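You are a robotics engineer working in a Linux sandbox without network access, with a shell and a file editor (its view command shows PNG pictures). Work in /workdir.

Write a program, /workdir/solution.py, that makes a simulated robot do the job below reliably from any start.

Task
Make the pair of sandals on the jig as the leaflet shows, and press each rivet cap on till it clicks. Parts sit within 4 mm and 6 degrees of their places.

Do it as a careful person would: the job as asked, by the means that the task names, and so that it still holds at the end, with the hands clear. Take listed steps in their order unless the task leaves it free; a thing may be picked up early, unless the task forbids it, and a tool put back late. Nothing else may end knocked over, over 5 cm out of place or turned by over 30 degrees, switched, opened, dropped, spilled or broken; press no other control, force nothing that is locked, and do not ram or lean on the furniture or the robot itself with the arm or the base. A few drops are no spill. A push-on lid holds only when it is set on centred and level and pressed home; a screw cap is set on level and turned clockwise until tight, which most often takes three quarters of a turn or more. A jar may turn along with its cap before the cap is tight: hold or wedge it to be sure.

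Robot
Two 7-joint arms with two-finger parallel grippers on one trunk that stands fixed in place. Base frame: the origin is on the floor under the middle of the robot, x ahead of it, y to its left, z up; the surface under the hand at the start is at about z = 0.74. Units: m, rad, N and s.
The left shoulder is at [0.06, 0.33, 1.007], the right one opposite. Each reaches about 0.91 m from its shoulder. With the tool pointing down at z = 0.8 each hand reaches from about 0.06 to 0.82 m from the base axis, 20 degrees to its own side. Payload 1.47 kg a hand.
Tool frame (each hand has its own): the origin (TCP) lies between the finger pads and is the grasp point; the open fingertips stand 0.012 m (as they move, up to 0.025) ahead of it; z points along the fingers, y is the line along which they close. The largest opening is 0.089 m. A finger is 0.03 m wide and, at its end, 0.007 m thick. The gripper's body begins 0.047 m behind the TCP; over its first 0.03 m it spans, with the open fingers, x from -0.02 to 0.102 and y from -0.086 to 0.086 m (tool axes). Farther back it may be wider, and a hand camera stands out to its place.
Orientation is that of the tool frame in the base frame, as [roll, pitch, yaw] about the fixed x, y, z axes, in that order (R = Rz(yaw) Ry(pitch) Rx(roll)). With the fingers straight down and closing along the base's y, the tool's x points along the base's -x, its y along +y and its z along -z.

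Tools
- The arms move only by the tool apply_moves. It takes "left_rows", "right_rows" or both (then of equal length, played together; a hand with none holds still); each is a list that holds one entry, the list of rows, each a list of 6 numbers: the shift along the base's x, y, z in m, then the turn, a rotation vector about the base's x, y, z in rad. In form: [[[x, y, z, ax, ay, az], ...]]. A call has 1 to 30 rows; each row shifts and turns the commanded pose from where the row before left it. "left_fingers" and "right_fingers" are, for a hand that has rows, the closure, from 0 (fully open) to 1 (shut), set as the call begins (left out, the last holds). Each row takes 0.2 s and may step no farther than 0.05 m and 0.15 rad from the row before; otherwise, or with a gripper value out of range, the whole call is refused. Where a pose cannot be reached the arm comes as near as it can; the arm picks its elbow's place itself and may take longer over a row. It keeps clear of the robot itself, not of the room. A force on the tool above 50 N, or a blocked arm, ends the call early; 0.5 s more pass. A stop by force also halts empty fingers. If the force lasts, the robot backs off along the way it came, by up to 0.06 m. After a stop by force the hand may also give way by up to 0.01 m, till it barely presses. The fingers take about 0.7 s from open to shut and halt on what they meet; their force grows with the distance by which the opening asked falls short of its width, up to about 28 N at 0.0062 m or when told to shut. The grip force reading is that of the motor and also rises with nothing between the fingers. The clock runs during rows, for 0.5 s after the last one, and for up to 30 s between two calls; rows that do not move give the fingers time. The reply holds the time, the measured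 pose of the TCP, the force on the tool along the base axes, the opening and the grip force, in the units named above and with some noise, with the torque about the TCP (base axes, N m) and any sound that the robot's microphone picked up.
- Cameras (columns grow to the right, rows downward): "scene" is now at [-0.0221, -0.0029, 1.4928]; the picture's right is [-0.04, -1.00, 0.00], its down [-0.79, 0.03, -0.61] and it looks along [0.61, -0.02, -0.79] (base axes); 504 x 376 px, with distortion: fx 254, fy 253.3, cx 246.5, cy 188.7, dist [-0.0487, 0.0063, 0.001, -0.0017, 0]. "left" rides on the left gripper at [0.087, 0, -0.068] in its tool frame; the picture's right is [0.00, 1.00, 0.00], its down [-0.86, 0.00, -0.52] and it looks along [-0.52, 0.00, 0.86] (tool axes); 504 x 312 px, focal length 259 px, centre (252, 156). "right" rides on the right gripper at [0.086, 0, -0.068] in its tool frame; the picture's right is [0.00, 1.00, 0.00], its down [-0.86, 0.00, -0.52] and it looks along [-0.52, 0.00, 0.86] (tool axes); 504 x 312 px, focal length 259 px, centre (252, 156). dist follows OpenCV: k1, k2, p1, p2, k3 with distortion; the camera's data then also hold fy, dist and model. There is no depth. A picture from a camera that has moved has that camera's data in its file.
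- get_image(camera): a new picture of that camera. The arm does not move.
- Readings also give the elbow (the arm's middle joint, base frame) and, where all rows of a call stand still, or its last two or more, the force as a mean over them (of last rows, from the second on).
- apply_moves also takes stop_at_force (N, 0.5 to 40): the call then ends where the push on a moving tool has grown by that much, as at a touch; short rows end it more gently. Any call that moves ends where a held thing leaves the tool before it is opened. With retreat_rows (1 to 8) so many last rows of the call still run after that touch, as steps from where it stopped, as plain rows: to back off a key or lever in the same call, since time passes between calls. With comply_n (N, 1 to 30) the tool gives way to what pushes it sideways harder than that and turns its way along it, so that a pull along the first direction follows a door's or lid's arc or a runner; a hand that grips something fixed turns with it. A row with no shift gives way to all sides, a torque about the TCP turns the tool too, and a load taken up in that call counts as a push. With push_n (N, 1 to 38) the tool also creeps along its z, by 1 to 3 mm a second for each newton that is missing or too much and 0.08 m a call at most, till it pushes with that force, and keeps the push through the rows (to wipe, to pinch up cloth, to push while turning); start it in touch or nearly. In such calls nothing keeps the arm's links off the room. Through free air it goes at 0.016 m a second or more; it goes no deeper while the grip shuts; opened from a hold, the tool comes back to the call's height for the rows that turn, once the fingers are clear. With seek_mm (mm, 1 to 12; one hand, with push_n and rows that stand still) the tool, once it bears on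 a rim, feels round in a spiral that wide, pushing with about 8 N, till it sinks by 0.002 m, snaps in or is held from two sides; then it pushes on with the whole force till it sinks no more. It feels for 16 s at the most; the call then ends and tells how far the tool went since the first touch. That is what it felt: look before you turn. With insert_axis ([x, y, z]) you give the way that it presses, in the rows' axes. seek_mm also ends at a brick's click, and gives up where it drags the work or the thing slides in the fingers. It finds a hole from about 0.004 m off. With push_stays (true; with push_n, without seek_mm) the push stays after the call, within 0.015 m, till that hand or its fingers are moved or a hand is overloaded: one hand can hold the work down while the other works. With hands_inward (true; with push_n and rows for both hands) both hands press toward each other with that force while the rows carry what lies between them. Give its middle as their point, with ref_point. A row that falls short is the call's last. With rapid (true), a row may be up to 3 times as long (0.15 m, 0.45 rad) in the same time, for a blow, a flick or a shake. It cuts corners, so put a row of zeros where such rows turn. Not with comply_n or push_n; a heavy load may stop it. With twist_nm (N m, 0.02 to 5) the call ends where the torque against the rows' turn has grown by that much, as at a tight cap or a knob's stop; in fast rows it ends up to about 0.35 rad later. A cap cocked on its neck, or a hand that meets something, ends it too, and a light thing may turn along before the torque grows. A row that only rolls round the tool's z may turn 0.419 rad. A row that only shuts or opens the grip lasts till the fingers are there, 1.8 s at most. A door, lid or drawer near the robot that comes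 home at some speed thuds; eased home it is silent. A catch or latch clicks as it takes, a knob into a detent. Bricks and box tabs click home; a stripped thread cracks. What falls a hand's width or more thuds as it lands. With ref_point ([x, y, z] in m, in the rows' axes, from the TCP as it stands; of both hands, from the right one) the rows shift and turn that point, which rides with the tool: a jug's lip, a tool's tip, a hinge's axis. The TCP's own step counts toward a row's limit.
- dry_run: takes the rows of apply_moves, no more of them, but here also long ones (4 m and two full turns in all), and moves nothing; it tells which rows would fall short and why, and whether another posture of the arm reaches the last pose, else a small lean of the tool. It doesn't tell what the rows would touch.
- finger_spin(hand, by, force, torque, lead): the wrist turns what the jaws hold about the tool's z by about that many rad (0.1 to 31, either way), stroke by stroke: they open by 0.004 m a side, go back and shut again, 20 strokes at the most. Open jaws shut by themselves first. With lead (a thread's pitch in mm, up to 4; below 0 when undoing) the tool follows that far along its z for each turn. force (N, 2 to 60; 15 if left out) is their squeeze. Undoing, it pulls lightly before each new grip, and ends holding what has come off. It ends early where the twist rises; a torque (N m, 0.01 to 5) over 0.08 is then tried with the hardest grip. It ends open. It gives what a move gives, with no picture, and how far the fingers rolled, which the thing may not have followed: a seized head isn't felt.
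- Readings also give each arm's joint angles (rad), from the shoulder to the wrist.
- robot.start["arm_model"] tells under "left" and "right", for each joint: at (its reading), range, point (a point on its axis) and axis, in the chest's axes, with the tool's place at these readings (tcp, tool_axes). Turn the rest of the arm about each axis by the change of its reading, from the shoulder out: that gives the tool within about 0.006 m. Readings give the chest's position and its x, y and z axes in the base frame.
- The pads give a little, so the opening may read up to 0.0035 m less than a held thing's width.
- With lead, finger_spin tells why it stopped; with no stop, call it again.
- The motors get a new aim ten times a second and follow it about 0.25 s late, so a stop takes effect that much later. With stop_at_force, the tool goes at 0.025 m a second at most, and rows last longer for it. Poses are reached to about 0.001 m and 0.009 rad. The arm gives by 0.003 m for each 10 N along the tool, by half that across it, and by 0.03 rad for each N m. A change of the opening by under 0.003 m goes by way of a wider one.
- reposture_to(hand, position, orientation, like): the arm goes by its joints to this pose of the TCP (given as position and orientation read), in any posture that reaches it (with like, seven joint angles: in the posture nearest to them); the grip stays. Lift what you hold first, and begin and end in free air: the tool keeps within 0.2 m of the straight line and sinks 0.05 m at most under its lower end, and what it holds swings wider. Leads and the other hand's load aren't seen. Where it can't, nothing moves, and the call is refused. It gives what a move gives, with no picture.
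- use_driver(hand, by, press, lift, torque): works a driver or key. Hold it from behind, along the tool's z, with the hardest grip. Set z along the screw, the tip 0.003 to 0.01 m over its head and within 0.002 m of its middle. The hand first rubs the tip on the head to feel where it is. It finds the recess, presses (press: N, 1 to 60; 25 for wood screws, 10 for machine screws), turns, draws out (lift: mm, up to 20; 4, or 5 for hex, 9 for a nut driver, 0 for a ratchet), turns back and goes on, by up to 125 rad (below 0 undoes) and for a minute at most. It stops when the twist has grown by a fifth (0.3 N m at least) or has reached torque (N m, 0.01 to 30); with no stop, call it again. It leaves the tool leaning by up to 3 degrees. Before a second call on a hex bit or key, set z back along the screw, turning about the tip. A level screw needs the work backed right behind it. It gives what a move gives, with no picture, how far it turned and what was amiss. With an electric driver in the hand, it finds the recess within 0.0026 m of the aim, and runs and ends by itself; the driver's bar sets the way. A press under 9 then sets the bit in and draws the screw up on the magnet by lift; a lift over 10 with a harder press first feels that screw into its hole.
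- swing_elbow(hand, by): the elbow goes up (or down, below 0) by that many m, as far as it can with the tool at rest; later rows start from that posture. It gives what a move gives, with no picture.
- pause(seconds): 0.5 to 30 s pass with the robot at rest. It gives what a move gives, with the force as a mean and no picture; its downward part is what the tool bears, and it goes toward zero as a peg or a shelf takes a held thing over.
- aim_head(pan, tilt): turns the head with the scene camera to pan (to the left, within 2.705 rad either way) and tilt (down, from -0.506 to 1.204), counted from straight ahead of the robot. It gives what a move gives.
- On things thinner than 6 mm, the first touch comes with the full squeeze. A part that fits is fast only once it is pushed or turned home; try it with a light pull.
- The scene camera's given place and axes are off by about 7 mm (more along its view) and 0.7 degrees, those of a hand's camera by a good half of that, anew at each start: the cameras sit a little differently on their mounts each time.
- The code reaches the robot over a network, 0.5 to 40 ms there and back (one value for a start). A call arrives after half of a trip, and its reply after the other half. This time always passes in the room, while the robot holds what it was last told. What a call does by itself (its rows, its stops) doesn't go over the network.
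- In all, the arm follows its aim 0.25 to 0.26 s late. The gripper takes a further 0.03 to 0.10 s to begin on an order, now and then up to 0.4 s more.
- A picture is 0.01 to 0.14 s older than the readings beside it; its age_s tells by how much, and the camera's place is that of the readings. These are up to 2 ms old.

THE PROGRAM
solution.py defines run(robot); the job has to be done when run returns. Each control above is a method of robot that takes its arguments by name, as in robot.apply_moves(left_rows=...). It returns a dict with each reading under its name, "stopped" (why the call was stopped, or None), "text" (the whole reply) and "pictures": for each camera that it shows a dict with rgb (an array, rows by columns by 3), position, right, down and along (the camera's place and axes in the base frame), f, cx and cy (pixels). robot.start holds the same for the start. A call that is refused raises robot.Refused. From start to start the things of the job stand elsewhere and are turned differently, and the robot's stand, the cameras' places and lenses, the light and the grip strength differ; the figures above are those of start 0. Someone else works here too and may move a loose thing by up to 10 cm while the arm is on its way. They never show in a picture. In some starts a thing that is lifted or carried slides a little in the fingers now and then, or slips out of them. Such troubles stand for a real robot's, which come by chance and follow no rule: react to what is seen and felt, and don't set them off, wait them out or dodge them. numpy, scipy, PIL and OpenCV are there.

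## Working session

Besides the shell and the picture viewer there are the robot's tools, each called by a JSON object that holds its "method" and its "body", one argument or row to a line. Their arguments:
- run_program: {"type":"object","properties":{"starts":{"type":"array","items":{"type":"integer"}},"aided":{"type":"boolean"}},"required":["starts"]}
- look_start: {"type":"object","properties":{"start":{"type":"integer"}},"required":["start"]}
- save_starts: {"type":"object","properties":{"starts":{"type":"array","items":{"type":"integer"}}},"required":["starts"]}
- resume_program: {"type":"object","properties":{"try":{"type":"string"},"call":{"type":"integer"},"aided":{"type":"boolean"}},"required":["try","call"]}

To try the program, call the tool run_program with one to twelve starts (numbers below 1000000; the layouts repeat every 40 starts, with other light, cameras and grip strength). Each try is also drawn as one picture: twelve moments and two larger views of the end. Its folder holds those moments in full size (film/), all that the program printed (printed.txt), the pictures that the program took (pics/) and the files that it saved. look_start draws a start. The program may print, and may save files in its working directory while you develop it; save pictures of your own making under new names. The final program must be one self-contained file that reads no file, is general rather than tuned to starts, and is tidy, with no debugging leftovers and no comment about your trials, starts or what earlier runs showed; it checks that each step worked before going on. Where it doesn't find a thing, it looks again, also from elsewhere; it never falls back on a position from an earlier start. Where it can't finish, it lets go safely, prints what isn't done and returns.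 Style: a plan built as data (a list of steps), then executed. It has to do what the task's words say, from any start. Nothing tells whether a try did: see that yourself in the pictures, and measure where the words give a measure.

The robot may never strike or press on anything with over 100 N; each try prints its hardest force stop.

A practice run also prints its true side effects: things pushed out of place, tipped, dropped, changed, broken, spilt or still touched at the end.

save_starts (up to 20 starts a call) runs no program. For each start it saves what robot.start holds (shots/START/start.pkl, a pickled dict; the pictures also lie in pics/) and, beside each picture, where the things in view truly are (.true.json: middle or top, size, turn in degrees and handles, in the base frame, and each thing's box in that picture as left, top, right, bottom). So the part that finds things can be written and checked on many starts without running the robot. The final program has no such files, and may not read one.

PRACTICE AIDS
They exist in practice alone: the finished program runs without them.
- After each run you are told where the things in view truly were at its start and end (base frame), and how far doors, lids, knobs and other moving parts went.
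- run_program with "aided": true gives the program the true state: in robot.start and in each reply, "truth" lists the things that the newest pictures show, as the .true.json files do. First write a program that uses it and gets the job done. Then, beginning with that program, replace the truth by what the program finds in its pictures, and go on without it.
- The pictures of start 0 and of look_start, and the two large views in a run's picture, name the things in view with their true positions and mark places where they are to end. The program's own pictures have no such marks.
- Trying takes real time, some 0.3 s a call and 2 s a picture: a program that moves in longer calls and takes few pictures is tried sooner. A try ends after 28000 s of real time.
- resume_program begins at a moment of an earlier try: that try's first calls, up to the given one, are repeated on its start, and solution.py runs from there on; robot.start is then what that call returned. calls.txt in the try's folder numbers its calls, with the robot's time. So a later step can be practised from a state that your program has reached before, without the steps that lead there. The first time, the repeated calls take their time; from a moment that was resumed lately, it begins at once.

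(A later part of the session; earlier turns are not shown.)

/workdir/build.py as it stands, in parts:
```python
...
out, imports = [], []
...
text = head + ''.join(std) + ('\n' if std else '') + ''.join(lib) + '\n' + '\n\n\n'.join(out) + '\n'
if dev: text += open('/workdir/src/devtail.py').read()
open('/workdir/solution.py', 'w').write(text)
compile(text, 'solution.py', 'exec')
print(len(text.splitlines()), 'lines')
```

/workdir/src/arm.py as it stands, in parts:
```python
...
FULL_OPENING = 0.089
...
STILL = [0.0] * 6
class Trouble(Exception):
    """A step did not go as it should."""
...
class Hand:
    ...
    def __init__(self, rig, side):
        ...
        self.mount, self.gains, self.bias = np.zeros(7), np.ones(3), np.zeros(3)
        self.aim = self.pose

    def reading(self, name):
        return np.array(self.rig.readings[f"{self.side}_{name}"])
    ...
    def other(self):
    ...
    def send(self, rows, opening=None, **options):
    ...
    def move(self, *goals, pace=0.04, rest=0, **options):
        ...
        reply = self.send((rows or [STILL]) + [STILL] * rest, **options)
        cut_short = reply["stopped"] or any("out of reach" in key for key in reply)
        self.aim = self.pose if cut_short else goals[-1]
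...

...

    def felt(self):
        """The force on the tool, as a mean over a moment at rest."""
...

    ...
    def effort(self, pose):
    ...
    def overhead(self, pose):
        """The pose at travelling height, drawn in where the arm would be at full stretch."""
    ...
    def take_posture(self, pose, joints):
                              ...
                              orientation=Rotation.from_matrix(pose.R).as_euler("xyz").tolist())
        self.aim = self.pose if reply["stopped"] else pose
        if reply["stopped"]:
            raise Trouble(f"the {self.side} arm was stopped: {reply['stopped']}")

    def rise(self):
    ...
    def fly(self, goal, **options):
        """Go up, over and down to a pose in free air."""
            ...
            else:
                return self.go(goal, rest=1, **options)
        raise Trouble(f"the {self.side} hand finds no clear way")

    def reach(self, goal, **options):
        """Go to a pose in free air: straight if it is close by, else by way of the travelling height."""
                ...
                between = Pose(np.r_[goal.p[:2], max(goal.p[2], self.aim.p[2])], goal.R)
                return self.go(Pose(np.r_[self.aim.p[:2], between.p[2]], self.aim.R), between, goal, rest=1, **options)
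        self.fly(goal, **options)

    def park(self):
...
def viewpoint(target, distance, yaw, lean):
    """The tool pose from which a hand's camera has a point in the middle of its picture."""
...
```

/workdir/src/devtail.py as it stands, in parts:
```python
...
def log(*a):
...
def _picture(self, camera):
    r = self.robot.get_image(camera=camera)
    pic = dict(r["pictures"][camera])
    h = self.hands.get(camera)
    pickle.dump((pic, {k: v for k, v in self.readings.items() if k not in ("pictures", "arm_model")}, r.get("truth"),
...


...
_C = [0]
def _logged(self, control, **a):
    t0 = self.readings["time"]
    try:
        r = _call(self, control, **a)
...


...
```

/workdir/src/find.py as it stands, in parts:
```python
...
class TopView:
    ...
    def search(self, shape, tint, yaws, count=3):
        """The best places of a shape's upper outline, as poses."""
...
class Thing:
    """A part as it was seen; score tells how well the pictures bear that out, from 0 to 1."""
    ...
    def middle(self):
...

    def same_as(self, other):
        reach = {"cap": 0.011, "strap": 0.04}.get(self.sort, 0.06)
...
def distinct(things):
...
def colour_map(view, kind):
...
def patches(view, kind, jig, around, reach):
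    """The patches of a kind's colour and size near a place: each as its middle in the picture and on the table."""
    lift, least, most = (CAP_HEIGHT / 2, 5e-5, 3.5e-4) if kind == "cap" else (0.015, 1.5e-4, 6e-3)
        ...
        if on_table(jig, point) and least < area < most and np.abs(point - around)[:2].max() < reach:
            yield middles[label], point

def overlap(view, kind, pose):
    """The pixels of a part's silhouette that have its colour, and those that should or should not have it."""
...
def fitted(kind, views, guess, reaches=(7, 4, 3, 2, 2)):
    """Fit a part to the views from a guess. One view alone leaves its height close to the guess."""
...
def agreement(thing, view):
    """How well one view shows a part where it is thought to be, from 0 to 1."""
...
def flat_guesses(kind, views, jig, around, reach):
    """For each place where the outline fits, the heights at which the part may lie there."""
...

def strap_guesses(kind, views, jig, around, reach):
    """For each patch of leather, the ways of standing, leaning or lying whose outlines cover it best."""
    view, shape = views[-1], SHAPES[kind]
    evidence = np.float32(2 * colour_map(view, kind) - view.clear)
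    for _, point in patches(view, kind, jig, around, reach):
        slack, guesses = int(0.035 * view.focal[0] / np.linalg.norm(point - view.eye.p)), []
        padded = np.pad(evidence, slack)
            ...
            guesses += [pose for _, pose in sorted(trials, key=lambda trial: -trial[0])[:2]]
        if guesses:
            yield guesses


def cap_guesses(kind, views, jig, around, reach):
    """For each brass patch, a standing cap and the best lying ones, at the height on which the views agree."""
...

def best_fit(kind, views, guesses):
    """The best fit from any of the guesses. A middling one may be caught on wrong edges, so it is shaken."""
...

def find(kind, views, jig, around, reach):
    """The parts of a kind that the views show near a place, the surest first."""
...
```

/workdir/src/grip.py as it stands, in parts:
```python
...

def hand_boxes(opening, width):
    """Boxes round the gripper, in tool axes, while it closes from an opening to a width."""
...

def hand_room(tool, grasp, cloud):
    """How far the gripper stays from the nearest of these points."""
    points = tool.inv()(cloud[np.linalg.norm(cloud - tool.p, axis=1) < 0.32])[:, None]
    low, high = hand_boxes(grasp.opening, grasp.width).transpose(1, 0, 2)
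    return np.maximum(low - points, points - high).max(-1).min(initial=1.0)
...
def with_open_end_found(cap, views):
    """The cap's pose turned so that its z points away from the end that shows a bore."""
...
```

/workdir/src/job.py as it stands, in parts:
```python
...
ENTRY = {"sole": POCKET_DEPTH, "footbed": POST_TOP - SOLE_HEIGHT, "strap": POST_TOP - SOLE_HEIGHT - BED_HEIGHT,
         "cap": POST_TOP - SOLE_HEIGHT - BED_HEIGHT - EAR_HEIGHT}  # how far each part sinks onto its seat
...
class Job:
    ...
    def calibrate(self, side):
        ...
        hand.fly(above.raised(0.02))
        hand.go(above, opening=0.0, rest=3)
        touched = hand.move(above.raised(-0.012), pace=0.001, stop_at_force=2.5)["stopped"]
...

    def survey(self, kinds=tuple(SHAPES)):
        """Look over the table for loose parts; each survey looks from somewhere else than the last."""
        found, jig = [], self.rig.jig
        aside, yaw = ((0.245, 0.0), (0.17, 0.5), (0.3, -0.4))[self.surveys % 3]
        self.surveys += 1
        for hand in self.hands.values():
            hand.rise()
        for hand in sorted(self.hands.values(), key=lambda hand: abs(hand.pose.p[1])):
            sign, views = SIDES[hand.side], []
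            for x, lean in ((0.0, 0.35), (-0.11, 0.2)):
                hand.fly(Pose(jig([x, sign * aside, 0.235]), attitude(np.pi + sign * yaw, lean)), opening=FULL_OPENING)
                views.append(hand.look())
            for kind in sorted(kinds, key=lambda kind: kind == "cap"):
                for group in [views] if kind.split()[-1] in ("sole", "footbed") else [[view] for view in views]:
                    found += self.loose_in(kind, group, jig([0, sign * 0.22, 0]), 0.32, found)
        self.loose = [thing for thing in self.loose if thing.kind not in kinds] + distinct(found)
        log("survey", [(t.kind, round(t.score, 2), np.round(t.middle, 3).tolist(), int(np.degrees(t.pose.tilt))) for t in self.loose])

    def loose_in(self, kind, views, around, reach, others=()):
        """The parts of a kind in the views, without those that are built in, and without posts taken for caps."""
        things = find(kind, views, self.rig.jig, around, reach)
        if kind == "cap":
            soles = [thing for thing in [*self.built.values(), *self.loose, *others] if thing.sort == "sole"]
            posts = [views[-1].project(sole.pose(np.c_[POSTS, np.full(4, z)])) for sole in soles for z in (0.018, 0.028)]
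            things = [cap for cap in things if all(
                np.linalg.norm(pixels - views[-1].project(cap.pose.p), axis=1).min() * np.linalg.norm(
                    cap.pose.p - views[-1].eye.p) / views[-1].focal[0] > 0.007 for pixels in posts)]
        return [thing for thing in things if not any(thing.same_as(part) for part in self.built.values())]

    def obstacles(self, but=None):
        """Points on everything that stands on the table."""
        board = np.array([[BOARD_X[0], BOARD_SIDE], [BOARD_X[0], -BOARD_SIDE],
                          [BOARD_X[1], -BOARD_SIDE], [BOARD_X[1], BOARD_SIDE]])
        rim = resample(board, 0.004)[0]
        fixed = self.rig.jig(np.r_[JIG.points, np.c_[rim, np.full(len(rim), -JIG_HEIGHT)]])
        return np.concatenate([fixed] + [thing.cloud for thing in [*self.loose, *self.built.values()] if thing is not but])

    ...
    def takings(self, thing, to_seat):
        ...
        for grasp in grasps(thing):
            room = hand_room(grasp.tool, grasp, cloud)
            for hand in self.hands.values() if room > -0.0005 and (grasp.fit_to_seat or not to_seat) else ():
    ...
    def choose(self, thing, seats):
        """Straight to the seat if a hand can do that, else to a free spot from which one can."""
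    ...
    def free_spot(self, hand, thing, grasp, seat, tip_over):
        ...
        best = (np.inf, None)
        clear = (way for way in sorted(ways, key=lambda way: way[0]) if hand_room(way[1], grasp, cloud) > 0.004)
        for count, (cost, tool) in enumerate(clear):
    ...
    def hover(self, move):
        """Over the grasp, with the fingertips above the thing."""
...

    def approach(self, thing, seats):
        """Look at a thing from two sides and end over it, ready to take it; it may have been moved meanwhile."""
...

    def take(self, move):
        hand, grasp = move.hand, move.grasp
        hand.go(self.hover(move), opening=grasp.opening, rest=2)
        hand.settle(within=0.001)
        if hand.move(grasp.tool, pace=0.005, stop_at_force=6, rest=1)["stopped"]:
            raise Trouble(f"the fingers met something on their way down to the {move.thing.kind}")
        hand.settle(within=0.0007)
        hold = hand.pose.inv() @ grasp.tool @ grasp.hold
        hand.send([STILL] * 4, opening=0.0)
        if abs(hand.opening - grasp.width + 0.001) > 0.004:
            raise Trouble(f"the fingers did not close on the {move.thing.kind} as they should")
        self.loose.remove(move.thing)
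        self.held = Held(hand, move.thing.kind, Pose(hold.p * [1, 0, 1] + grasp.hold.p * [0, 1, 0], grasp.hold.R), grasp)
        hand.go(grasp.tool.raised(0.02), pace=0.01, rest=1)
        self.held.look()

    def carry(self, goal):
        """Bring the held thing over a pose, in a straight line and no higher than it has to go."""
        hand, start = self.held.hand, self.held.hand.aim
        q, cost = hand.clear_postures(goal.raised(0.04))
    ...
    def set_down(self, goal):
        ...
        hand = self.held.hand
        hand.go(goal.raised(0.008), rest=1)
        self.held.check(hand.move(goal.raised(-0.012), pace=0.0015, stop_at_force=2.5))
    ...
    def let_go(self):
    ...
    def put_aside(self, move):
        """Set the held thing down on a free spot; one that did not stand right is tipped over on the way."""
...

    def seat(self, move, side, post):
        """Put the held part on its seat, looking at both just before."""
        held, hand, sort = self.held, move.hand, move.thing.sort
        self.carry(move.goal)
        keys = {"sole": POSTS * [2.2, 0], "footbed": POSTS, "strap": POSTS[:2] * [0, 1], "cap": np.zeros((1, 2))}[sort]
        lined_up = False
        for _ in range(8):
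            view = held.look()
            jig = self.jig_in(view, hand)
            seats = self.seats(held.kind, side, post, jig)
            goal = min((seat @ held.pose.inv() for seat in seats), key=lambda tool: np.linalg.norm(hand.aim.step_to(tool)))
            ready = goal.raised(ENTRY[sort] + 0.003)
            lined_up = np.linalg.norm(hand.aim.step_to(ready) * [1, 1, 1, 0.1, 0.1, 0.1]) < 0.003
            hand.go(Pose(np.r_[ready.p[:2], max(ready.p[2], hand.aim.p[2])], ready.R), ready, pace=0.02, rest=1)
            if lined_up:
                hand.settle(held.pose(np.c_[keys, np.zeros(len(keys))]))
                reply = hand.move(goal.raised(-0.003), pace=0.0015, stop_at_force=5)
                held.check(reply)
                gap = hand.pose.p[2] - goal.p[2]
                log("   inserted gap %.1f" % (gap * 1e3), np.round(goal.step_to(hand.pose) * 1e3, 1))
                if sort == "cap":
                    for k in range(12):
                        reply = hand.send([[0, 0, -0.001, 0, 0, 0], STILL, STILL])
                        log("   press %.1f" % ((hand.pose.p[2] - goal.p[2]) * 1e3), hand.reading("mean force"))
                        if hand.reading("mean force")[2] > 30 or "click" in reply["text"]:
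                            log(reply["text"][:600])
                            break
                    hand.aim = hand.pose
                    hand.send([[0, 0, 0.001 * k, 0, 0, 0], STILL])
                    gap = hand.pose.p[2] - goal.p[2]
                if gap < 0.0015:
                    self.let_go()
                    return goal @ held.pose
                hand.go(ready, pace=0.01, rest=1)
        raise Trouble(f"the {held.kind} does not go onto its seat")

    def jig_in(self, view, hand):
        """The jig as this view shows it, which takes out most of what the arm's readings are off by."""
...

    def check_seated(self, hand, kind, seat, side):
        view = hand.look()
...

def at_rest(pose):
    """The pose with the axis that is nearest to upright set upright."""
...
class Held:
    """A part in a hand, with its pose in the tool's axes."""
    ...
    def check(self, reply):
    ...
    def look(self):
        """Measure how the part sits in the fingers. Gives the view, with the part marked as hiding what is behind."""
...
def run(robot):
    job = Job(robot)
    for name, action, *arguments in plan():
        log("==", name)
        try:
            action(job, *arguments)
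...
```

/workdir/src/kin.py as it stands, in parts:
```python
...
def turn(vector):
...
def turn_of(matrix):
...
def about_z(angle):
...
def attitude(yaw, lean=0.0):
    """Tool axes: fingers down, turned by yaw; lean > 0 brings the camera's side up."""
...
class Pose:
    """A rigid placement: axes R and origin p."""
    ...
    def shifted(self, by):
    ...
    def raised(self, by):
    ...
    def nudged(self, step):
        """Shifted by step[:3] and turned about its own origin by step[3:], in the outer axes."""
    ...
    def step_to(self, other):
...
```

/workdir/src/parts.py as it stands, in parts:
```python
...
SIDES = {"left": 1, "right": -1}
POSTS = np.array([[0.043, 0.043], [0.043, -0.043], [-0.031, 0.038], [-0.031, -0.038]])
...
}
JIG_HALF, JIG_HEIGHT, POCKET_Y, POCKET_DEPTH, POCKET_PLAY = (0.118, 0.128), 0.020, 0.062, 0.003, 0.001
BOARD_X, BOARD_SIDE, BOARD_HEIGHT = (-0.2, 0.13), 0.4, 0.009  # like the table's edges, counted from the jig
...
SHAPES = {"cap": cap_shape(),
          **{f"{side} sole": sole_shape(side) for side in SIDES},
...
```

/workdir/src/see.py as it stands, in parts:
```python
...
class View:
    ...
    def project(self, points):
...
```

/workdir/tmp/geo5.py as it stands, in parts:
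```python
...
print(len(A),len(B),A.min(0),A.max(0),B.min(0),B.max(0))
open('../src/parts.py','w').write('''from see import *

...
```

```bash
cd /workdir && python3 - <<'E'
s=open('src/parts.py').read()
s=s.replace("0.020, 0.062, 0.003, 0.001","0.020, 0.062, 0.004, 0.001")
open('src/parts.py','w').write(s)

s=open('src/arm.py').read()
s=s.replace('''        self.aim = self.pose

    def reading''','''        self.aim, self.arrivals = self.pose, 0

    def reading''')
a=s.index('        cut_short = reply["stopped"]'); b=s.index('    def felt(self)')
s=s[:a]+'''        self.aim = goals[-1]
        if reply["stopped"] or any("out of reach" in key for key in reply):
            self.aim, self.arrivals = self.pose, 0
        return reply

    def go(self, *goals, **options):
        """A move through free air, which has to arrive. The hand lands with some scatter; its mean trims the aim."""
        reply = self.move(*goals, rest=1, **options)
        miss = goals[-1].step_to(self.pose)
        if reply["stopped"] or np.linalg.norm(miss[:3]) > 0.008 or np.linalg.norm(miss[3:]) > 0.05:
            raise Trouble(f"the {self.side} hand did not arrive: {reply['stopped'] or 'out of reach'}")
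        self.arrivals += 1
        self.aim = self.aim.nudged(np.r_[miss[:3] / min(self.arrivals, 5), miss[3:] * (np.abs(miss[3:]) > 0.005)])

'''+s[b:]
s=s.replace('''        self.aim = self.pose if reply["stopped"] else pose
''','''        self.aim, self.arrivals = self.pose if reply["stopped"] else pose, 0
''')
s=s.replace("self.go(goal, rest=1, **options)","self.go(goal, **options)").replace("between, goal, rest=1, **options)","between, goal, **options)")
open('src/arm.py','w').write(s)

s=open('src/find.py').read()
s=s.replace('''def strap_guesses(kind, views, jig, around, reach):
    """For each patch of leather, the ways of standing, leaning or lying whose outlines cover it best."""''','''def strap_guesses(kind, views, jig, point):
    """The ways of standing, leaning or lying whose outlines best cover the leather round a point."""''')
a=s.index('    for _, point in patches(view, kind, jig, around, reach):\n        slack'); b=s.index('def cap_guesses(')
body=s[a:b].split('\n')[1:]
body='\n'.join(l[4:] if l.startswith('    ') else l for l in body).replace('''    if guesses:
        yield guesses''','    return guesses')
s=s[:a]+body+s[b:]
a=s.index('def cap_guesses('); b=s.index('def best_fit(')
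s=s[:a]+'''def cap_guesses(kind, views, jig, point):
    """A standing cap and the best lying ones, at the height on which the views agree."""
    pixel = views[-1].project(point)
    line = np.array([views[-1].on_level(pixel, z) for z in jig.p[2] + np.arange(-0.028, 0.04, 0.001)])
    agreed = sum(view.sample(cv2.blur(colour_map(view, kind), (19, 19)), view.project(line)) for view in views[:-1])
    point = line[(agreed - 3 * np.abs(line[:, 2] - point[2])).argmax()]
    lying = [Pose(point, about_z(yaw) @ turn([0, np.pi / 2, 0])) for yaw in np.radians(np.arange(0, 180, 20))]
    lying.sort(key=lambda pose: -np.divide(*sum(overlap(each, kind, pose) + [0, 1] for each in views)))
    return [Pose(point)] + lying[:2]


'''+s[b:]
s=s.replace('''each as its middle in the picture and on the table."""''','''each as a point just over the table."""''').replace("yield middles[label], point","yield point")
a=s.index('def find(kind')
s=s[:a]+'''def find(kind, views, jig, around, reach, known=()):
    """The parts of a kind near a place, the surest first. The last view leads, the others bear it out."""
    sort, things = kind.split()[-1], []
    if sort in ("sole", "footbed"):
        things = [best_fit(kind, views, group) for group in flat_guesses(kind, views, jig, around, reach)]
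        return distinct(thing for thing in things if thing.score > 0.55)
    for point in patches(views[-1], kind, jig, around, reach):
        if not any(thing.covers(views[-1], point) for thing in [*known, *things] if thing.score > 0.55):
            others = [view for view in views[:-1] if view.shows(view.project([point]))[0]]
            others.sort(key=lambda view: -np.linalg.norm(view.eye.p - point))
            some = others[-2:] + views[-1:]
            guesses = (cap_guesses if sort == "cap" else strap_guesses)(kind, some, jig, point)
            things += [best_fit(kind, some, guesses)] if guesses else []
    return distinct(thing for thing in things if thing.score > (0.3 if sort == "cap" else 0.42))
'''
s=s.replace('''    def same_as(self, other):''','''    def covers(self, view, point):
        outline = cv2.convexHull(np.float32(view.project(self.pose(self.shape.corners))))
        return cv2.pointPolygonTest(outline, tuple(view.project(point)), False) > 0

    def same_as(self, other):''')
open('src/find.py','w').write(s)

s=open('src/job.py').read()
s=s.replace("hand.go(above, opening=0.0, rest=3)","hand.move(above, opening=0.0, rest=3)")
a=s.index('    def survey(self'); b=s.index('    def obstacles(')
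s=s[:a]+'''    def survey(self, kinds=tuple(SHAPES)):
        """Look over the table for loose parts; each survey looks from somewhere else than the last."""
        found, jig = [], self.rig.jig
        inward, yaw = ((0.0, 0.0), (0.1, 0.4), (0.05, -0.4))[self.surveys % 3]
        self.surveys += 1
        for hand in self.hands.values():
            hand.rise()
        for hand in sorted(self.hands.values(), key=lambda hand: abs(hand.pose.p[1])):
            sign, views = SIDES[hand.side], []
            hand.other.park()
            for x, y, lean in ((0.0, 0.245, 0.35), (-0.11, 0.31, 0.2), (-0.11, 0.15, 0.2)):
                place = jig([x, sign * (y - inward), 0.235])
                poses = [Pose(place, attitude(np.pi + sign * yaw, lean + more)) for more in (0, -0.2, 0.2)]
                for pose in islice((pose for pose in poses if np.isfinite(hand.effort(pose))), 1):
                    hand.fly(pose, opening=FULL_OPENING)
                    views.append(hand.look())
            for kind in sorted(kinds, key=lambda kind: kind == "cap"):
                for lead in views[-1:] if kind.split()[-1] in ("sole", "footbed") else views[::-1]:
                    group = [view for view in views if view is not lead] + [lead]
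                    found += self.loose_in(kind, group, jig([0, sign * 0.22, 0]), 0.32, found)
        self.loose = [thing for thing in self.loose if thing.kind not in kinds] + distinct(found)
        log("survey", [(t.kind, round(t.score, 2), np.round(t.middle, 3).tolist(), int(np.degrees(t.pose.tilt))) for t in self.loose])

    def loose_in(self, kind, views, around, reach, found=()):
        """The parts of a kind in the views, without those that are built in, and without posts taken for caps."""
        known = [thing for thing in [*found, *self.built.values()] if thing.kind == kind]
        things = find(kind, views, self.rig.jig, around, reach, known)
        if kind == "cap":
            soles = [thing for thing in [*self.built.values(), *self.loose, *found] if thing.sort == "sole"]
            posts = [views[-1].project(sole.pose(np.c_[POSTS, np.full(4, z)])) for sole in soles for z in (0.018, 0.028)]
            things = [cap for cap in things if all(
                np.linalg.norm(pixels - views[-1].project(cap.pose.p), axis=1).min() * np.linalg.norm(
                    cap.pose.p - views[-1].eye.p) / views[-1].focal[0] > 0.007 for pixels in posts)]
        return [thing for thing in things if not any(thing.same_as(part) for part in self.built.values())]

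'''+s[b:]
a=s.index('    def take(self'); b=s.index('    def carry(')
s=s[:a]+'''    def take(self, move):
        hand, grasp = move.hand, move.grasp
        hand.go(self.hover(move), opening=grasp.opening)
        hand.go(self.hover(move).raised(-0.01))
        if hand.move(grasp.tool, pace=0.005, stop_at_force=6, rest=1)["stopped"]:
            raise Trouble(f"the fingers met something on their way down to the {move.thing.kind}")
        if np.linalg.norm(hand.pose.p - grasp.tool.p) > 0.001:
            hand.go(grasp.tool)
            hand.go(grasp.tool)
        hold = hand.pose.inv() @ grasp.tool @ grasp.hold
        hand.send([STILL] * 4, opening=0.0)
        if abs(hand.opening - grasp.width + 0.001) > 0.004:
            raise Trouble(f"the fingers did not close on the {move.thing.kind} as they should")
        self.loose.remove(move.thing)
        self.held = Held(hand, move.thing.kind, Pose(hold.p * [1, 0, 1] + grasp.hold.p * [0, 1, 0], grasp.hold.R), grasp)
        hand.go(grasp.tool.raised(0.02), pace=0.01)
        self.held.look()

'''+s[b:]
s=s.replace("hand.go(goal.raised(0.008), rest=1)","hand.go(goal.raised(0.008))")
a=s.index('    def seat(self'); b=s.index('    def jig_in(')
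s=s[:a]+'''    def seat(self, move, side, post):
        """Put the held part on its seat, looking at both just before."""
        held, hand, sort = self.held, move.hand, move.thing.sort
        self.carry(move.goal)
        for _ in range(9):
            view = held.look()
            seats = self.seats(held.kind, side, post, self.jig_in(view, hand))
            seat = min(seats, key=lambda seat: np.linalg.norm(hand.aim.step_to(seat @ held.pose.inv())))
            goal = seat @ held.pose.inv()
            ready = goal.raised(ENTRY[sort] + 0.003)
            lined_up = np.linalg.norm(hand.aim.step_to(ready) * [1, 1, 1, 0.1, 0.1, 0.1]) < 0.003
            hand.go(Pose(np.r_[ready.p[:2], max(ready.p[2], hand.aim.p[2])], ready.R), ready, pace=0.02)
            if lined_up:
                goal = Pose(seat.p - hand.pose.R @ held.pose.p, hand.aim.R)
                hand.go(goal.raised(ENTRY[sort] + 0.002))
                reply = hand.move(goal.raised(-0.003), pace=0.0015, stop_at_force=4)
                held.check(reply)
                gap = hand.pose.p[2] - goal.p[2]
                log("   inserted gap %.1f" % (gap * 1e3), np.round(seat.step_to(hand.pose @ held.pose) * 1e3, 1))
                if sort == "cap":
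                    for k in range(12):
                        reply = hand.send([[0, 0, -0.001, 0, 0, 0], STILL, STILL])
                        log("   press %.1f" % ((hand.pose.p[2] - goal.p[2]) * 1e3), hand.reading("mean force"))
                        if hand.reading("mean force")[2] > 30 or "click" in reply["text"]:
                            log(reply["text"][:900])
                            break
                    hand.send([[0, 0, 0.001 * k, 0, 0, 0], STILL])
                    hand.aim = hand.pose
                    gap = hand.pose.p[2] - goal.p[2]
                    held.look()
                if gap < 0.0015:
                    self.let_go()
                    return seat
                hand.go(ready, pace=0.01)
        raise Trouble(f"the {held.kind} does not go onto its seat")

'''+s[b:]
a=s.index('    def check_seated('); b=s.index('def at_rest(')
s=s[:a]+'''    def check_seated(self, hand, kind, seat, side, post):
        """Look at a part that was let go. One that does not sit right counts as loose again."""
        hand.go(hand.aim.raised(0.02), opening=FULL_OPENING if post is None else 0.03)
        view = hand.look()
        thing = fitted(kind, [view], seat, (4, 3, 2, 2))
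        off = thing.pose(thing.shape.corners) - seat(thing.shape.corners)
        log("   check", kind, round(thing.score, 2), np.round(seat.step_to(thing.pose) * 1e3, 1), "high %.1f" % (off[:, 2].max() * 1e3), round(agreement(thing, view), 2))
        if thing.sort == "sole" and off[:, 2].max() > 0.0022:
            self.loose.append(thing)
            return False
        self.built[kind, side, post] = thing
        if thing.sort == "sole":
            found = self.jig_in(view, hand).inv() @ thing.pose
            self.sandals[side] = Pose(np.r_[found.p[:2], -POCKET_DEPTH], about_z(found.yaw))
            log("   sandal", np.round(found.p * 1e3, 1), round(found.yaw, 4))
        return True

    def fit(self, kind, side, post=None):
        """One step of the leaflet: a part goes onto a sandal."""
        for attempt in range(6):
            try:
                candidates = [thing for thing in self.loose if thing.kind == kind]
                if not candidates:
                    self.survey()
                    continue
                thing = max(candidates, key=lambda thing: SIDES[side] * thing.middle[1])
                move = self.approach(thing, self.seats(kind, side, post, self.rig.jig))
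                log("move", move.hand.side, kind, "seat" if move.to_seat else "aside", np.round(move.goal.p, 3))
                self.take(move)
                if not move.to_seat:
                    self.put_aside(move)
                elif self.check_seated(move.hand, kind, self.seat(move, side, post), side, post):
                    return
            except Trouble as trouble:
                print("trouble:", trouble)
                log("TROUBLE", trouble)
                raise


'''+s[b:]
s=s.replace('''    job = Job(robot)
    for name, action, *arguments in plan():
        log("==", name)
''','''    job = Job(robot)
    for name, action, *arguments in plan():
        log("==", name, _mark(job, name))
''')
open('src/job.py','w').write(s)

s=open('src/devtail.py').read()
s=s.replace('''    r = self.robot.get_image(camera=camera)
''','''    r = self.robot.get_image(camera=camera)
    _C[0] += 1
''').replace('''    t0 = self.readings["time"]
''','''    _C[0] += 1
''')
s+='''_RESUME, _UNTIL = None, None
_plan, _Job = plan, Job


def _mark(job, name):
    robot, readings = job.rig.robot, job.rig.readings
    job.rig.robot = job.rig.readings = None
    index = [step[0] for step in _plan()].index(name)
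    import io
    class P(pickle.Pickler):
        def persistent_id(self, o):
            if isinstance(o, Shape):
                return [k for k, v in SHAPES.items() if v is o][0]
            if isinstance(o, type) and o.__name__ in globals() and o.__module__ == Pose.__module__:
                return "class " + o.__name__
    with open(f"state{index:02d}.pkl", "wb") as f:
        P(f).dump(job)
    job.rig.robot, job.rig.readings = robot, readings
    return f"(step {index}, call {_C[0]}, cpu {time.process_time():.0f})"


def _restore(data, robot):
    import io
    class U(pickle.Unpickler):
        def persistent_load(self, pid):
            return (_Job if pid == "class Job" else globals()[pid[6:]]) if pid.startswith("class ") else SHAPES[pid]
    job = U(io.BytesIO(data)).load()
    job.rig.robot, job.rig.readings = robot, robot.start
    return job


_run = run


def run(robot):
    global plan
    steps = _plan()[_RESUME[0] if _RESUME else 0:_UNTIL]
    plan = lambda: steps
    if _RESUME:
        import base64
        _C[0] = _RESUME[1]
        saved = _restore(base64.b64decode(_RESUME[2]), robot)
        init = _Job.__init__
        _Job.__init__ = lambda self, robot: self.__dict__.update(saved.__dict__)
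    _run(robot)
'''
open('src/devtail.py','w').write(s)

s=open('build.py').read()
s=s.replace('''if dev: text += open('/workdir/src/devtail.py').read()
''','''if dev:
    text += open('/workdir/src/devtail.py').read()
    opts = dict(a.split('=') for a in sys.argv[3:])
    if 'until' in opts: text += f"_UNTIL = {opts['until']}\\n"
    if 'run' in opts:
        import base64
        k = int(opts['step'])
        call = int(re.search(rf'\\(step {k}, call (\\d+)', open(f"/workdir/runs/{opts['run']}/log.txt").read())[1])
        text += f"_RESUME = ({k}, {call}, {base64.b64encode(open(f'/workdir/runs/' + opts['run'] + f'/state{k:02d}.pkl', 'rb').read())!r})\\n"
        print('resume', opts['run'], 'call', call)
''')
open('build.py','w').write(s)
E
cat > L <<'E'
#!/bin/bash
# short view of a run's log: L run [pattern to drop]
grep -v '^   t[0-9]\|pic v' /workdir/runs/$1*/log.txt | grep -v "${2:-zzzz}" | cut -c1-${W:-170}
E
chmod +x L; python3 build.py grip,job dev until=14
```

```text
1641 lines
```

{"method": "run_program", "body": {
  "starts": [5]
}}

```text
start 5: the program ran to its end; ended at 373 s after 282 calls; force stops 0; side effects: none; picture: runs/014_start5/film.png
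truly, at the start (base frame, m): left-foot sandal sole middle [0.55, 0.21, 0.764], turned -90.0 degrees; left-foot cork footbed middle [0.57, 0.403, 0.754], turned -25.0 degrees; red toe strap middle [0.348, 0.403, 0.759], turned 26.0 degrees; brown instep strap middle [0.39, 0.21, 0.772], turned -90.0 degrees; right-foot sandal sole middle [0.55, -0.2, 0.764], turned -90.0 degrees; right-foot cork footbed middle [0.559, -0.396, 0.754], turned 141.0 degrees; red toe strap middle [0.39, -0.332, 0.763], turned -90.0 degrees; brown instep strap middle [0.372, -0.223, 0.772], turned -22.0 degrees; rivet cap middle [0.329, 0.024, 0.745], turned 69.0 degrees; rivet cap middle [0.359, 0.252, 0.754], turned -24.0 degrees; rivet cap middle [0.431, -0.33, 0.754], turned -157.0 degrees; sandal jig middle [0.54, 0.005, 0.759], turned -90.0 degrees; sandal making board middle [0.505, 0.005, 0.744], turned -90.0 degrees; blue sock middle [0.756, -0.419, 0.743]
truly, at the end (base frame, m): left-foot sandal sole middle [0.54, 0.067, 0.78], turned -91.0 degrees; left-foot cork footbed middle [0.539, 0.066, 0.782], turned -91.0 degrees; red toe strap middle [0.583, 0.067, 0.801], turned 88.0 degrees; brown instep strap middle [0.509, 0.067, 0.81], turned -91.0 degrees; right-foot sandal sole middle [0.541, -0.057, 0.78], turned -90.0 degrees; right-foot cork footbed middle [0.541, -0.057, 0.782], turned -90.0 degrees; red toe strap middle [0.583, -0.057, 0.801], turned -90.0 degrees; brown instep strap middle [0.509, -0.057, 0.81], turned -90.0 degrees; rivet cap middle [0.368, -0.125, 0.754], turned 136.0 degrees; rivet cap middle [0.314, -0.087, 0.745], turned 136.0 degrees; rivet cap middle [0.329, 0.024, 0.745], turned 69.0 degrees; rivet cap middle [0.316, -0.299, 0.745], turned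 177.0 degrees; rivet cap middle [0.352, -0.386, 0.754], turned -128.0 degrees; rivet cap middle [0.431, -0.33, 0.754], turned -157.0 degrees; sandal jig middle [0.54, 0.005, 0.759], turned -90.0 degrees; sandal making board middle [0.505, 0.005, 0.744], turned -90.0 degrees
trouble: no hand can take the cap where it lies
not done: cap 1 of the left sandal no hand can take the cap where it lies
```

```bash
cd /workdir && W=1000 ./L 014 | grep survey; ./L 014 'survey\|calib' | sed -n '5,200p'
```

```text
survey [('right footbed', 0.99, [0.559, -0.396, 0.755], 5), ('left sole', 0.94, [0.549, 0.209, 0.762], 0), ('left footbed', 0.93, [0.569, 0.402, 0.754], 5), ('right sole', 0.92, [0.55, -0.201, 0.764], 0), ('cap', 0.8, [0.352, -0.389, 0.752], 89), ('cap', 0.78, [0.312, -0.089, 0.743], 90), ('cap', 0.78, [0.315, -0.301, 0.744], 90), ('red strap', 0.77, [0.389, -0.334, 0.764], 2), ('cap', 0.76, [0.431, -0.332, 0.752], 89), ('cap', 0.74, [0.328, 0.023, 0.743], 89), ('cap', 0.73, [0.323, 0.109, 0.744], 90), ('red strap', 0.72, [0.347, 0.403, 0.757], 30), ('brown strap', 0.68, [0.391, 0.209, 0.771], 6), ('brown strap', 0.67, [0.372, -0.225, 0.773], 0), ('cap', 0.56, [0.369, -0.128, 0.755], 89), ('cap', 0.52, [0.357, 0.251, 0.75], 89)]
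== left sole on the left sandal (step 4, call 62, cpu 22)
   seen left sole 0.48 [0.5495 0.2093 0.7639] tilt 0  None
   seen left sole 0.56 [0.5495 0.2093 0.7639] tilt 0 confirmed [0.92, 0.96]
move right left sole seat [0.475 0.067 0.793]
   held left sole 0.9 [-0.   0.4  0.4 -0.1  0.7 -7.6] [63.9  0.4 28.5]
   held left sole 0.83 [ 0.   0.  -0.  -0.2  1.3  0.3] [63.9  0.4 28.4]
   jig [ 0.2  0.6 -0.  -0.  -0.  -2.2] 0.94
   held left sole 0.79 [ 0.1  0.  -0.1  1.1 -0.3  0.2] [63.9  0.4 28.4]
   jig [-0.1  0.6 -0.  -0.  -0.  -1.7] 0.82
   inserted gap -0.1 [ 0.2  1.  -0.1  0.1  0.2 -4.7]
   check left sole 0.43 [-0.3 -0.  -0.4 -3.2 -0.2 -6.1] high -0.2 0.72
   jig [ 0.1  0.5 -0.  -0.  -0.  -0.1] 0.88
   sandal [-0.4 62.1 -4.4] -0.0077
== right sole on the right sandal (step 5, call 86, cpu 25)
   seen right sole 0.47 [ 0.5493 -0.202   0.7629] tilt 2  None
   seen right sole 0.55 [ 0.5491 -0.2008  0.7634] tilt 0 confirmed [0.88, 0.94]
move left right sole seat [ 0.475 -0.057  0.793]
   held right sole 0.93 [-0.1 -0.6  0.3  3.3  0.2  3.2] [63.5 -0.6 28.1]
   held right sole 0.93 [ 0.  -0.  -0.   1.   0.8 -0.1] [63.5 -0.6 28.1]
   jig [ 0.4 -0.2  0.  -0.  -0.  -0.7] 1.0
   held right sole 0.88 [ 0.1 -0.  -0.1 -0.5 -0.7 -0.6] [63.6 -0.6 28. ]
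   jig [-0.1 -0.1  0.   0.  -0.  -0.6] 0.99
   inserted gap -0.1 [-0.   0.3 -0.1  3.5  3.2  3.1]
   check right sole 0.49 [ 0.1 -0.   0.  -3.   2.1  1.7] high 0.3 0.82
   jig [ 0.  -0.4  0.  -0.  -0.  -0.6] 1.0
   sandal [  0.  -61.7  -4. ] 0.0017
== left footbed on the left sandal (step 6, call 111, cpu 28)
   seen left footbed 0.42 [0.5695 0.4031 0.7547] tilt 5  None
   seen left footbed 0.67 [0.5693 0.403  0.7546] tilt 5 confirmed [1.0, 1.0]
move left left footbed seat [0.475 0.067 0.801]
   held left footbed 1.0 [ 0.1  0.8 -0.1  6.7  5.5  1.7] [64.   0.8 25.2]
   held left footbed 1.0 [-0.   0.  -0.  -0.9 -0.2  0.4] [64.   0.9 25.2]
   jig [-0.2  0.1  0.  -0.   0.  -0.4] 1.0
   held left footbed 1.0 [ 0.   0.  -0.2 -0.2  2.7  0.4] [64.   0.9 25. ]
   jig [-0.4  0.1  0.  -0.   0.  -0.3] 1.0
   inserted gap 0.3 [-1.1 -0.7  0.3 -1.6  0.4  3.4]
   check left footbed 0.64 [-0.9 -0.9  0.6 -4.   2.3  0.7] high 0.9 0.97
== right footbed on the right sandal (step 7, call 136, cpu 31)
   seen right footbed 0.43 [ 0.559  -0.3963  0.7546] tilt 5  None
   seen right footbed 0.65 [ 0.559  -0.3963  0.7546] tilt 5 confirmed [0.99, 1.0]
move right right footbed seat [ 0.475 -0.057  0.801]
   held right footbed 0.99 [ 1.2 -0.9  1.  13.4 15.5 -1.9] [65.4 -0.9 25.6]
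   held right footbed 1.0 [ 0.1 -0.2 -0.   4.1  0.5 -1.2] [65.5 -1.2 25.6]
   jig [-0.1  0.5 -0.   0.   0.  -0.3] 1.0
   held right footbed 1.0 [ 0.  -0.  -0.   0.  -0.1 -0.1] [65.5 -1.2 25.6]
   jig [-0.1  0.6 -0.   0.   0.  -0.4] 1.0
   inserted gap 0.5 [ 0.2 -0.2  0.3 -1.2  0.   0.6]
   check right footbed 0.63 [ 0.2 -0.5  0.1  1.4  2.1  0.3] high 0.3 0.98
== red strap on the left sandal (step 8, call 163, cpu 34)
   seen red strap 0.88 [0.3473 0.4031 0.7572] tilt 28  None
   seen red strap 0.91 [0.3473 0.4028 0.7589] tilt 27 confirmed [0.94, 0.92]
move left red strap seat [0.582 0.066 0.828]
   held red strap 0.91 [ 0.  -0.1  0.2  3.2 -7.6  3.3] [ 0.8 -0.1 43. ]
   held red strap 0.95 [-0.  -0.   0.5  0.9  0.8  1. ] [ 0.8 -0.1 43.5]
   jig [ 0.   0.   0.   0.   0.  -0.6] 0.85
   held red strap 0.86 [ 0.  -0.  -0.3  1.1 -0.3 -0.1] [ 0.8 -0.1 43.2]
   jig [ 0.5  0.   0.   0.   0.  -2.2] 1.0
   inserted gap 7.3 [ 0.3 -0.9  7.3 -2.7 -0.9  1.9]
   held red strap 0.94 [-0.2  0.1 -0.1  0.2 -5.4 -5.1] [ 0.6  0.  43.1]
   jig [ 0.3  0.   0.   0.   0.  -2.2] 0.99
   inserted gap 1.2 [-0.3 -0.   1.2  0.7 -2.8 -2.2]
   check red strap 0.9 [ -0.5  -0.7  -0.4 -33.    5.4 -12.7] high 1.4 0.94
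== red strap on the right sandal (step 9, call 195, cpu 38)
   seen red strap 0.91 [ 0.389  -0.3333  0.7629] tilt 1  None
   seen red strap 0.92 [ 0.3896 -0.3333  0.764 ] tilt 0 confirmed [0.95, 0.98]
move right red strap seat [ 0.582 -0.057  0.828]
   held red strap 0.99 [-0.5 -0.3 -0.  11.9 -6.3 -4. ] [-2.  -0.3 42.2]
   held red strap 0.95 [-0.3 -0.1  0.5  3.4 -4.1 -0.5] [-2.3 -0.4 42.7]
   jig [ 0.2 -0.   0.  -0.   0.  -0.1] 1.0
   held red strap 0.91 [ 0.1 -0.  -0.1  3.3  1.   1.7] [-2.2 -0.4 42.5]
   jig [-0.4  0.1 -0.   0.   0.   0.1] 1.0
   inserted gap -0.2 [ 0.2 -0.7 -0.2  0.4  0.9 -2.2]
   check red strap 0.9 [-0.1 -1.2 -1.  -8.5  3.7 -4.6] high -0.5 0.91
== brown strap on the left sandal (step 10, call 221, cpu 42)
   seen brown strap 0.82 [0.3898 0.2095 0.773 ] tilt 0  None
   seen brown strap 0.85 [0.3897 0.2093 0.7728] tilt 0 confirmed [0.9, 0.99]
move left brown strap seat [0.508 0.067 0.846]
   held brown strap 0.98 [  0.1  -0.3  -0.5  16.    5.4 -18.2] [ 1.4 -0.3 59. ]
   held brown strap 0.99 [ -0.5  -0.2   0.2   3.6 -16.8   3.1] [ 0.9 -0.5 59.2]
   jig [ 0.2  0.1  0.   0.  -0.  -0.7] 1.0
   held brown strap 0.93 [ 0.4 -0.1 -0.   1.6 19.4  2.8] [ 1.4 -0.6 59.2]
   jig [-0.1 -0.   0.   0.  -0.  -0.2] 1.0
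   inserted gap 1.8 [ 0.4  0.5  1.8 -1.8 -3.8 -3.4]
   held brown strap 0.85 [ 0.1 -0.1  0.2 -0.1  4.8  3.6] [ 1.4 -0.6 59.3]
   jig [ 0.1  0.1 -0.   0.   0.  -0.8] 1.0
   inserted gap 1.1 [ 1.1 -0.2  1.1  9.1 -4.2 -4.4]
   check brown strap 0.85 [ -0.1  -0.1  -0.4  57.5  20.9 -36.7] high 2.3 0.95
== brown strap on the right sandal (step 11, call 252, cpu 46)
   seen brown strap 0.92 [ 0.3718 -0.2237  0.7725] tilt 0  None
   seen brown strap 0.91 [ 0.3717 -0.2237  0.7724] tilt 0 confirmed [0.96, 0.95]
move left brown strap seat [ 0.508 -0.057  0.846]
   held brown strap 0.96 [ -0.   -0.3  -1.1  11.9  -8.2 -10.8] [-0.9 -0.3 57.8]
   held brown strap 0.94 [ -0.3  -0.1   0.    4.7 -15.3   3. ] [-1.2 -0.4 57.8]
   jig [ 0.3 -0.3  0.  -0.  -0.  -0.8] 1.0
   held brown strap 0.91 [ 0.4 -0.  -0.1 -3.1 20.4  4. ] [-0.9 -0.4 57.7]
   jig [ 0.1 -0.1  0.  -0.  -0.   0. ] 1.0
   inserted gap 9.4 [-1.   2.   9.4  0.3 -2.6 -3.6]
   held brown strap 0.81 [ 0.2  0.   0.2  4.7  2.8 -7.1] [-0.7 -0.4 57.9]
   jig [ 0.1 -0.2  0.  -0.  -0.  -0.4] 1.0
   inserted gap 1.2 [ 0.2 -0.5  1.2 -4.  -0.9  1.9]
   check brown strap 0.82 [ -0.4  -0.8  -0.3   4.2  11.1 -25.3] high -0.1 0.85
== cap 1 of the left sandal (step 12, call 282, cpu 50)
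TROUBLE no hand can take the cap where it lies
```

```bash
cd /workdir && python3 - <<'E'
s=open('src/job.py').read()
a=s.index('    def approach(self'); b=s.index('    def take(self')
s=s[:a]+'''    def overlook(self, thing, move):
        """A view of a thing from as nearly straight above as a hand can give, if possible by the one that takes it."""
        cloud, ways = self.obstacles(), []
        nearest = {"cap": 0.15, "strap": 0.17}.get(thing.sort, 0.24)
        for hand, yaw, lean, more in product(self.hands.values(), np.radians(np.arange(0, 360, 30)),
                                             (0.45, 0.25, 0.05), (0, 0.04, 0.08)):
            pose = viewpoint(thing.middle, nearest + more, yaw, lean).shifted(about_z(yaw) @ [0.13 * (0.45 - lean), 0, 0])
            cost = 2 * (0.45 - lean) + 15 * more + 3 * np.linalg.norm((thing.middle - hand.chain.points[0])[:2])
            if move:
                cost += 4 * (hand is not move.hand) + 0.3 * np.linalg.norm(turn_of(pose.R @ move.grasp.tool.R.T))
            ways.append((cost, hand, pose))
        least, best = np.inf, None
        for cost, hand, pose in sorted(ways, key=lambda way: way[0]):
            if cost < least and hand_room(pose, FULL_OPENING, FULL_OPENING, cloud) > 0.012 and (
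                    pose.p[2] > self.rig.jig.p[2] + 0.02):
                cost += max(hand.effort(pose), hand.effort(hand.overhead(pose)))
                least, best = (cost, (hand, pose)) if cost < least else (least, best)
        if best is None:
            raise Trouble(f"no hand can look at the {thing.kind}")
        hand, pose = best
        hand.other.park()
        hand.fly(pose, opening=FULL_OPENING)
        return hand.look()

    def approach(self, thing, seats):
        """Look at a thing from above and from over its grasp till both views agree; it may be moved meanwhile."""
        top, confirmed = None, False
        for _ in range(10):
            move = self.choose(thing, seats)
            if top is None:
                top = self.overlook(thing, move)
                thing, confirmed = self.find_again(thing, [top])
                continue
            if move is None:
                raise Trouble(f"no hand can take the {thing.kind} where it lies")
            step = move.hand.aim.step_to(self.hover(move))
            if confirmed and np.linalg.norm(step[:3]) < 0.02 and np.linalg.norm(step[3:]) < 0.45:
                return move
            move.hand.other.park()
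            move.hand.reach(self.hover(move), opening=max(move.grasp.opening, 0.04))
            thing, confirmed = self.find_again(thing, [top, move.hand.look()])
            top = top if confirmed else None
        raise Trouble(f"the {thing.kind} is not seen clearly")

    def find_again(self, thing, views):
        """The thing in the last view, and whether the view before bears that out."""
        def nearest(some, reach):
            seen = self.loose_in(thing.kind, some, thing.middle, reach)
            if thing.sort != "cap":
                seen = distinct(seen + [best_fit(thing.kind, some, [thing.pose])])
            others = [other for other in self.loose if other is not thing]
            seen = [each for each in seen if each.score > 0.4 and (
                each.same_as(thing) or not any(each.same_as(other) and each.kind == other.kind for other in others))]
            return min(seen, key=lambda each: np.linalg.norm(each.middle - thing.middle), default=None)

        both = nearest(views, 0.04) if len(views) > 1 else None
        confirmed = both is not None and all(agreement(both, view) > 0.5 for view in views)
        seen = both if confirmed else nearest(views[-1:], 0.15)
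        self.loose.remove(thing)
        if seen is None:
            raise Trouble(f"the {thing.kind} is no longer where it was")
        if seen.sort == "cap":
            seen = with_open_end_found(seen, views if confirmed else views[-1:])
        self.loose.append(seen)
        log("   seen", seen.kind, round(seen.score, 2), np.round(seen.middle, 4), "tilt", int(np.degrees(seen.pose.tilt)), "confirmed" if confirmed else "", both and [round(agreement(both, v), 2) for v in views])
        return seen, confirmed

'''+s[b:]
s=s.replace("hand_room(grasp.tool, grasp, cloud)","hand_room(grasp.tool, grasp.opening, grasp.width, cloud)").replace("hand_room(way[1], grasp, cloud)","hand_room(way[1], grasp.opening, grasp.width, cloud)")
s=s.replace('''        self.loose = [thing for thing in self.loose if thing.kind not in kinds] + distinct(found)
''','''        found = [Thing("cap", Pose(thing.middle), thing.score) if thing.sort == "cap" else thing for thing in found]
        self.loose = [thing for thing in self.loose if thing.kind not in kinds] + distinct(found)
''')
open('src/job.py','w').write(s)
s=open('src/grip.py').read()
s=s.replace("def hand_room(tool, grasp, cloud)","def hand_room(tool, opening, width, cloud)").replace("hand_boxes(grasp.opening, grasp.width)","hand_boxes(opening, width)")
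open('src/grip.py','w').write(s)
s=open('src/devtail.py').read()
s=s.replace('''        init = _Job.__init__
''','''        _patch(saved)
''').replace('''_run = run
''','''def _patch(job):
    for t in job.loose:
        if t.kind == "cap" and _RESUME[0] == 12: t.pose = Pose(t.middle)


_run = run
''')
open('src/devtail.py','w').write(s)
E
python3 build.py grip,job dev until=15 run=014_start5 step=12
```

```text
resume 014_start5 call 282
1666 lines
```

{"method": "resume_program", "body": {
  "try": "014_start5",
  "call": 282
}}

```text
start 5: the program ran to its end; ended at 415 s after 36 calls; force stops 0; side effects: sandal toe left is still touched; sandal cap right is still touched; picture: runs/015_start5/film.png
truly, at the start (base frame, m): left-foot sandal sole middle [0.55, 0.21, 0.764], turned -90.0 degrees; left-foot cork footbed middle [0.57, 0.403, 0.754], turned -25.0 degrees; red toe strap middle [0.348, 0.403, 0.759], turned 26.0 degrees; brown instep strap middle [0.39, 0.21, 0.772], turned -90.0 degrees; right-foot sandal sole middle [0.55, -0.2, 0.764], turned -90.0 degrees; right-foot cork footbed middle [0.559, -0.396, 0.754], turned 141.0 degrees; red toe strap middle [0.39, -0.332, 0.763], turned -90.0 degrees; brown instep strap middle [0.372, -0.223, 0.772], turned -22.0 degrees; rivet cap middle [0.329, 0.024, 0.745], turned 69.0 degrees; rivet cap middle [0.359, 0.252, 0.754], turned -24.0 degrees; rivet cap middle [0.431, -0.33, 0.754], turned -157.0 degrees; sandal jig middle [0.54, 0.005, 0.759], turned -90.0 degrees; sandal making board middle [0.505, 0.005, 0.744], turned -90.0 degrees; blue sock middle [0.756, -0.419, 0.743]
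truly, at the end (base frame, m): left-foot sandal sole middle [0.539, 0.068, 0.78], turned -90.0 degrees; left-foot cork footbed middle [0.539, 0.067, 0.782], turned -89.0 degrees; red toe strap middle [0.582, 0.068, 0.801], turned 90.0 degrees; brown instep strap middle [0.508, 0.067, 0.81], turned -89.0 degrees; right-foot sandal sole middle [0.541, -0.057, 0.78], turned -90.0 degrees; right-foot cork footbed middle [0.54, -0.057, 0.782], turned -90.0 degrees; red toe strap middle [0.583, -0.056, 0.801], turned -90.0 degrees; brown instep strap middle [0.509, -0.056, 0.81], turned -91.0 degrees; rivet cap middle [0.368, -0.125, 0.754], turned 136.0 degrees; rivet cap middle [0.314, -0.087, 0.745], turned 136.0 degrees; rivet cap middle [0.329, 0.024, 0.745], turned 69.0 degrees; rivet cap middle [0.582, 0.111, 0.795], turned 66.0 degrees; rivet cap middle [0.431, -0.33, 0.754], turned -157.0 degrees; sandal jig middle [0.54, 0.005, 0.759], turned -90.0 degrees; sandal making board middle [0.505, 0.005, 0.744], turned -90.0 degrees; sandal leaflet middle [0.84, -0.013, 0.873], turned -95.0 degrees
trouble: the cap is not seen in the fingers
not done: cap 1 of the left sandal the cap is not seen in the fingers
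```

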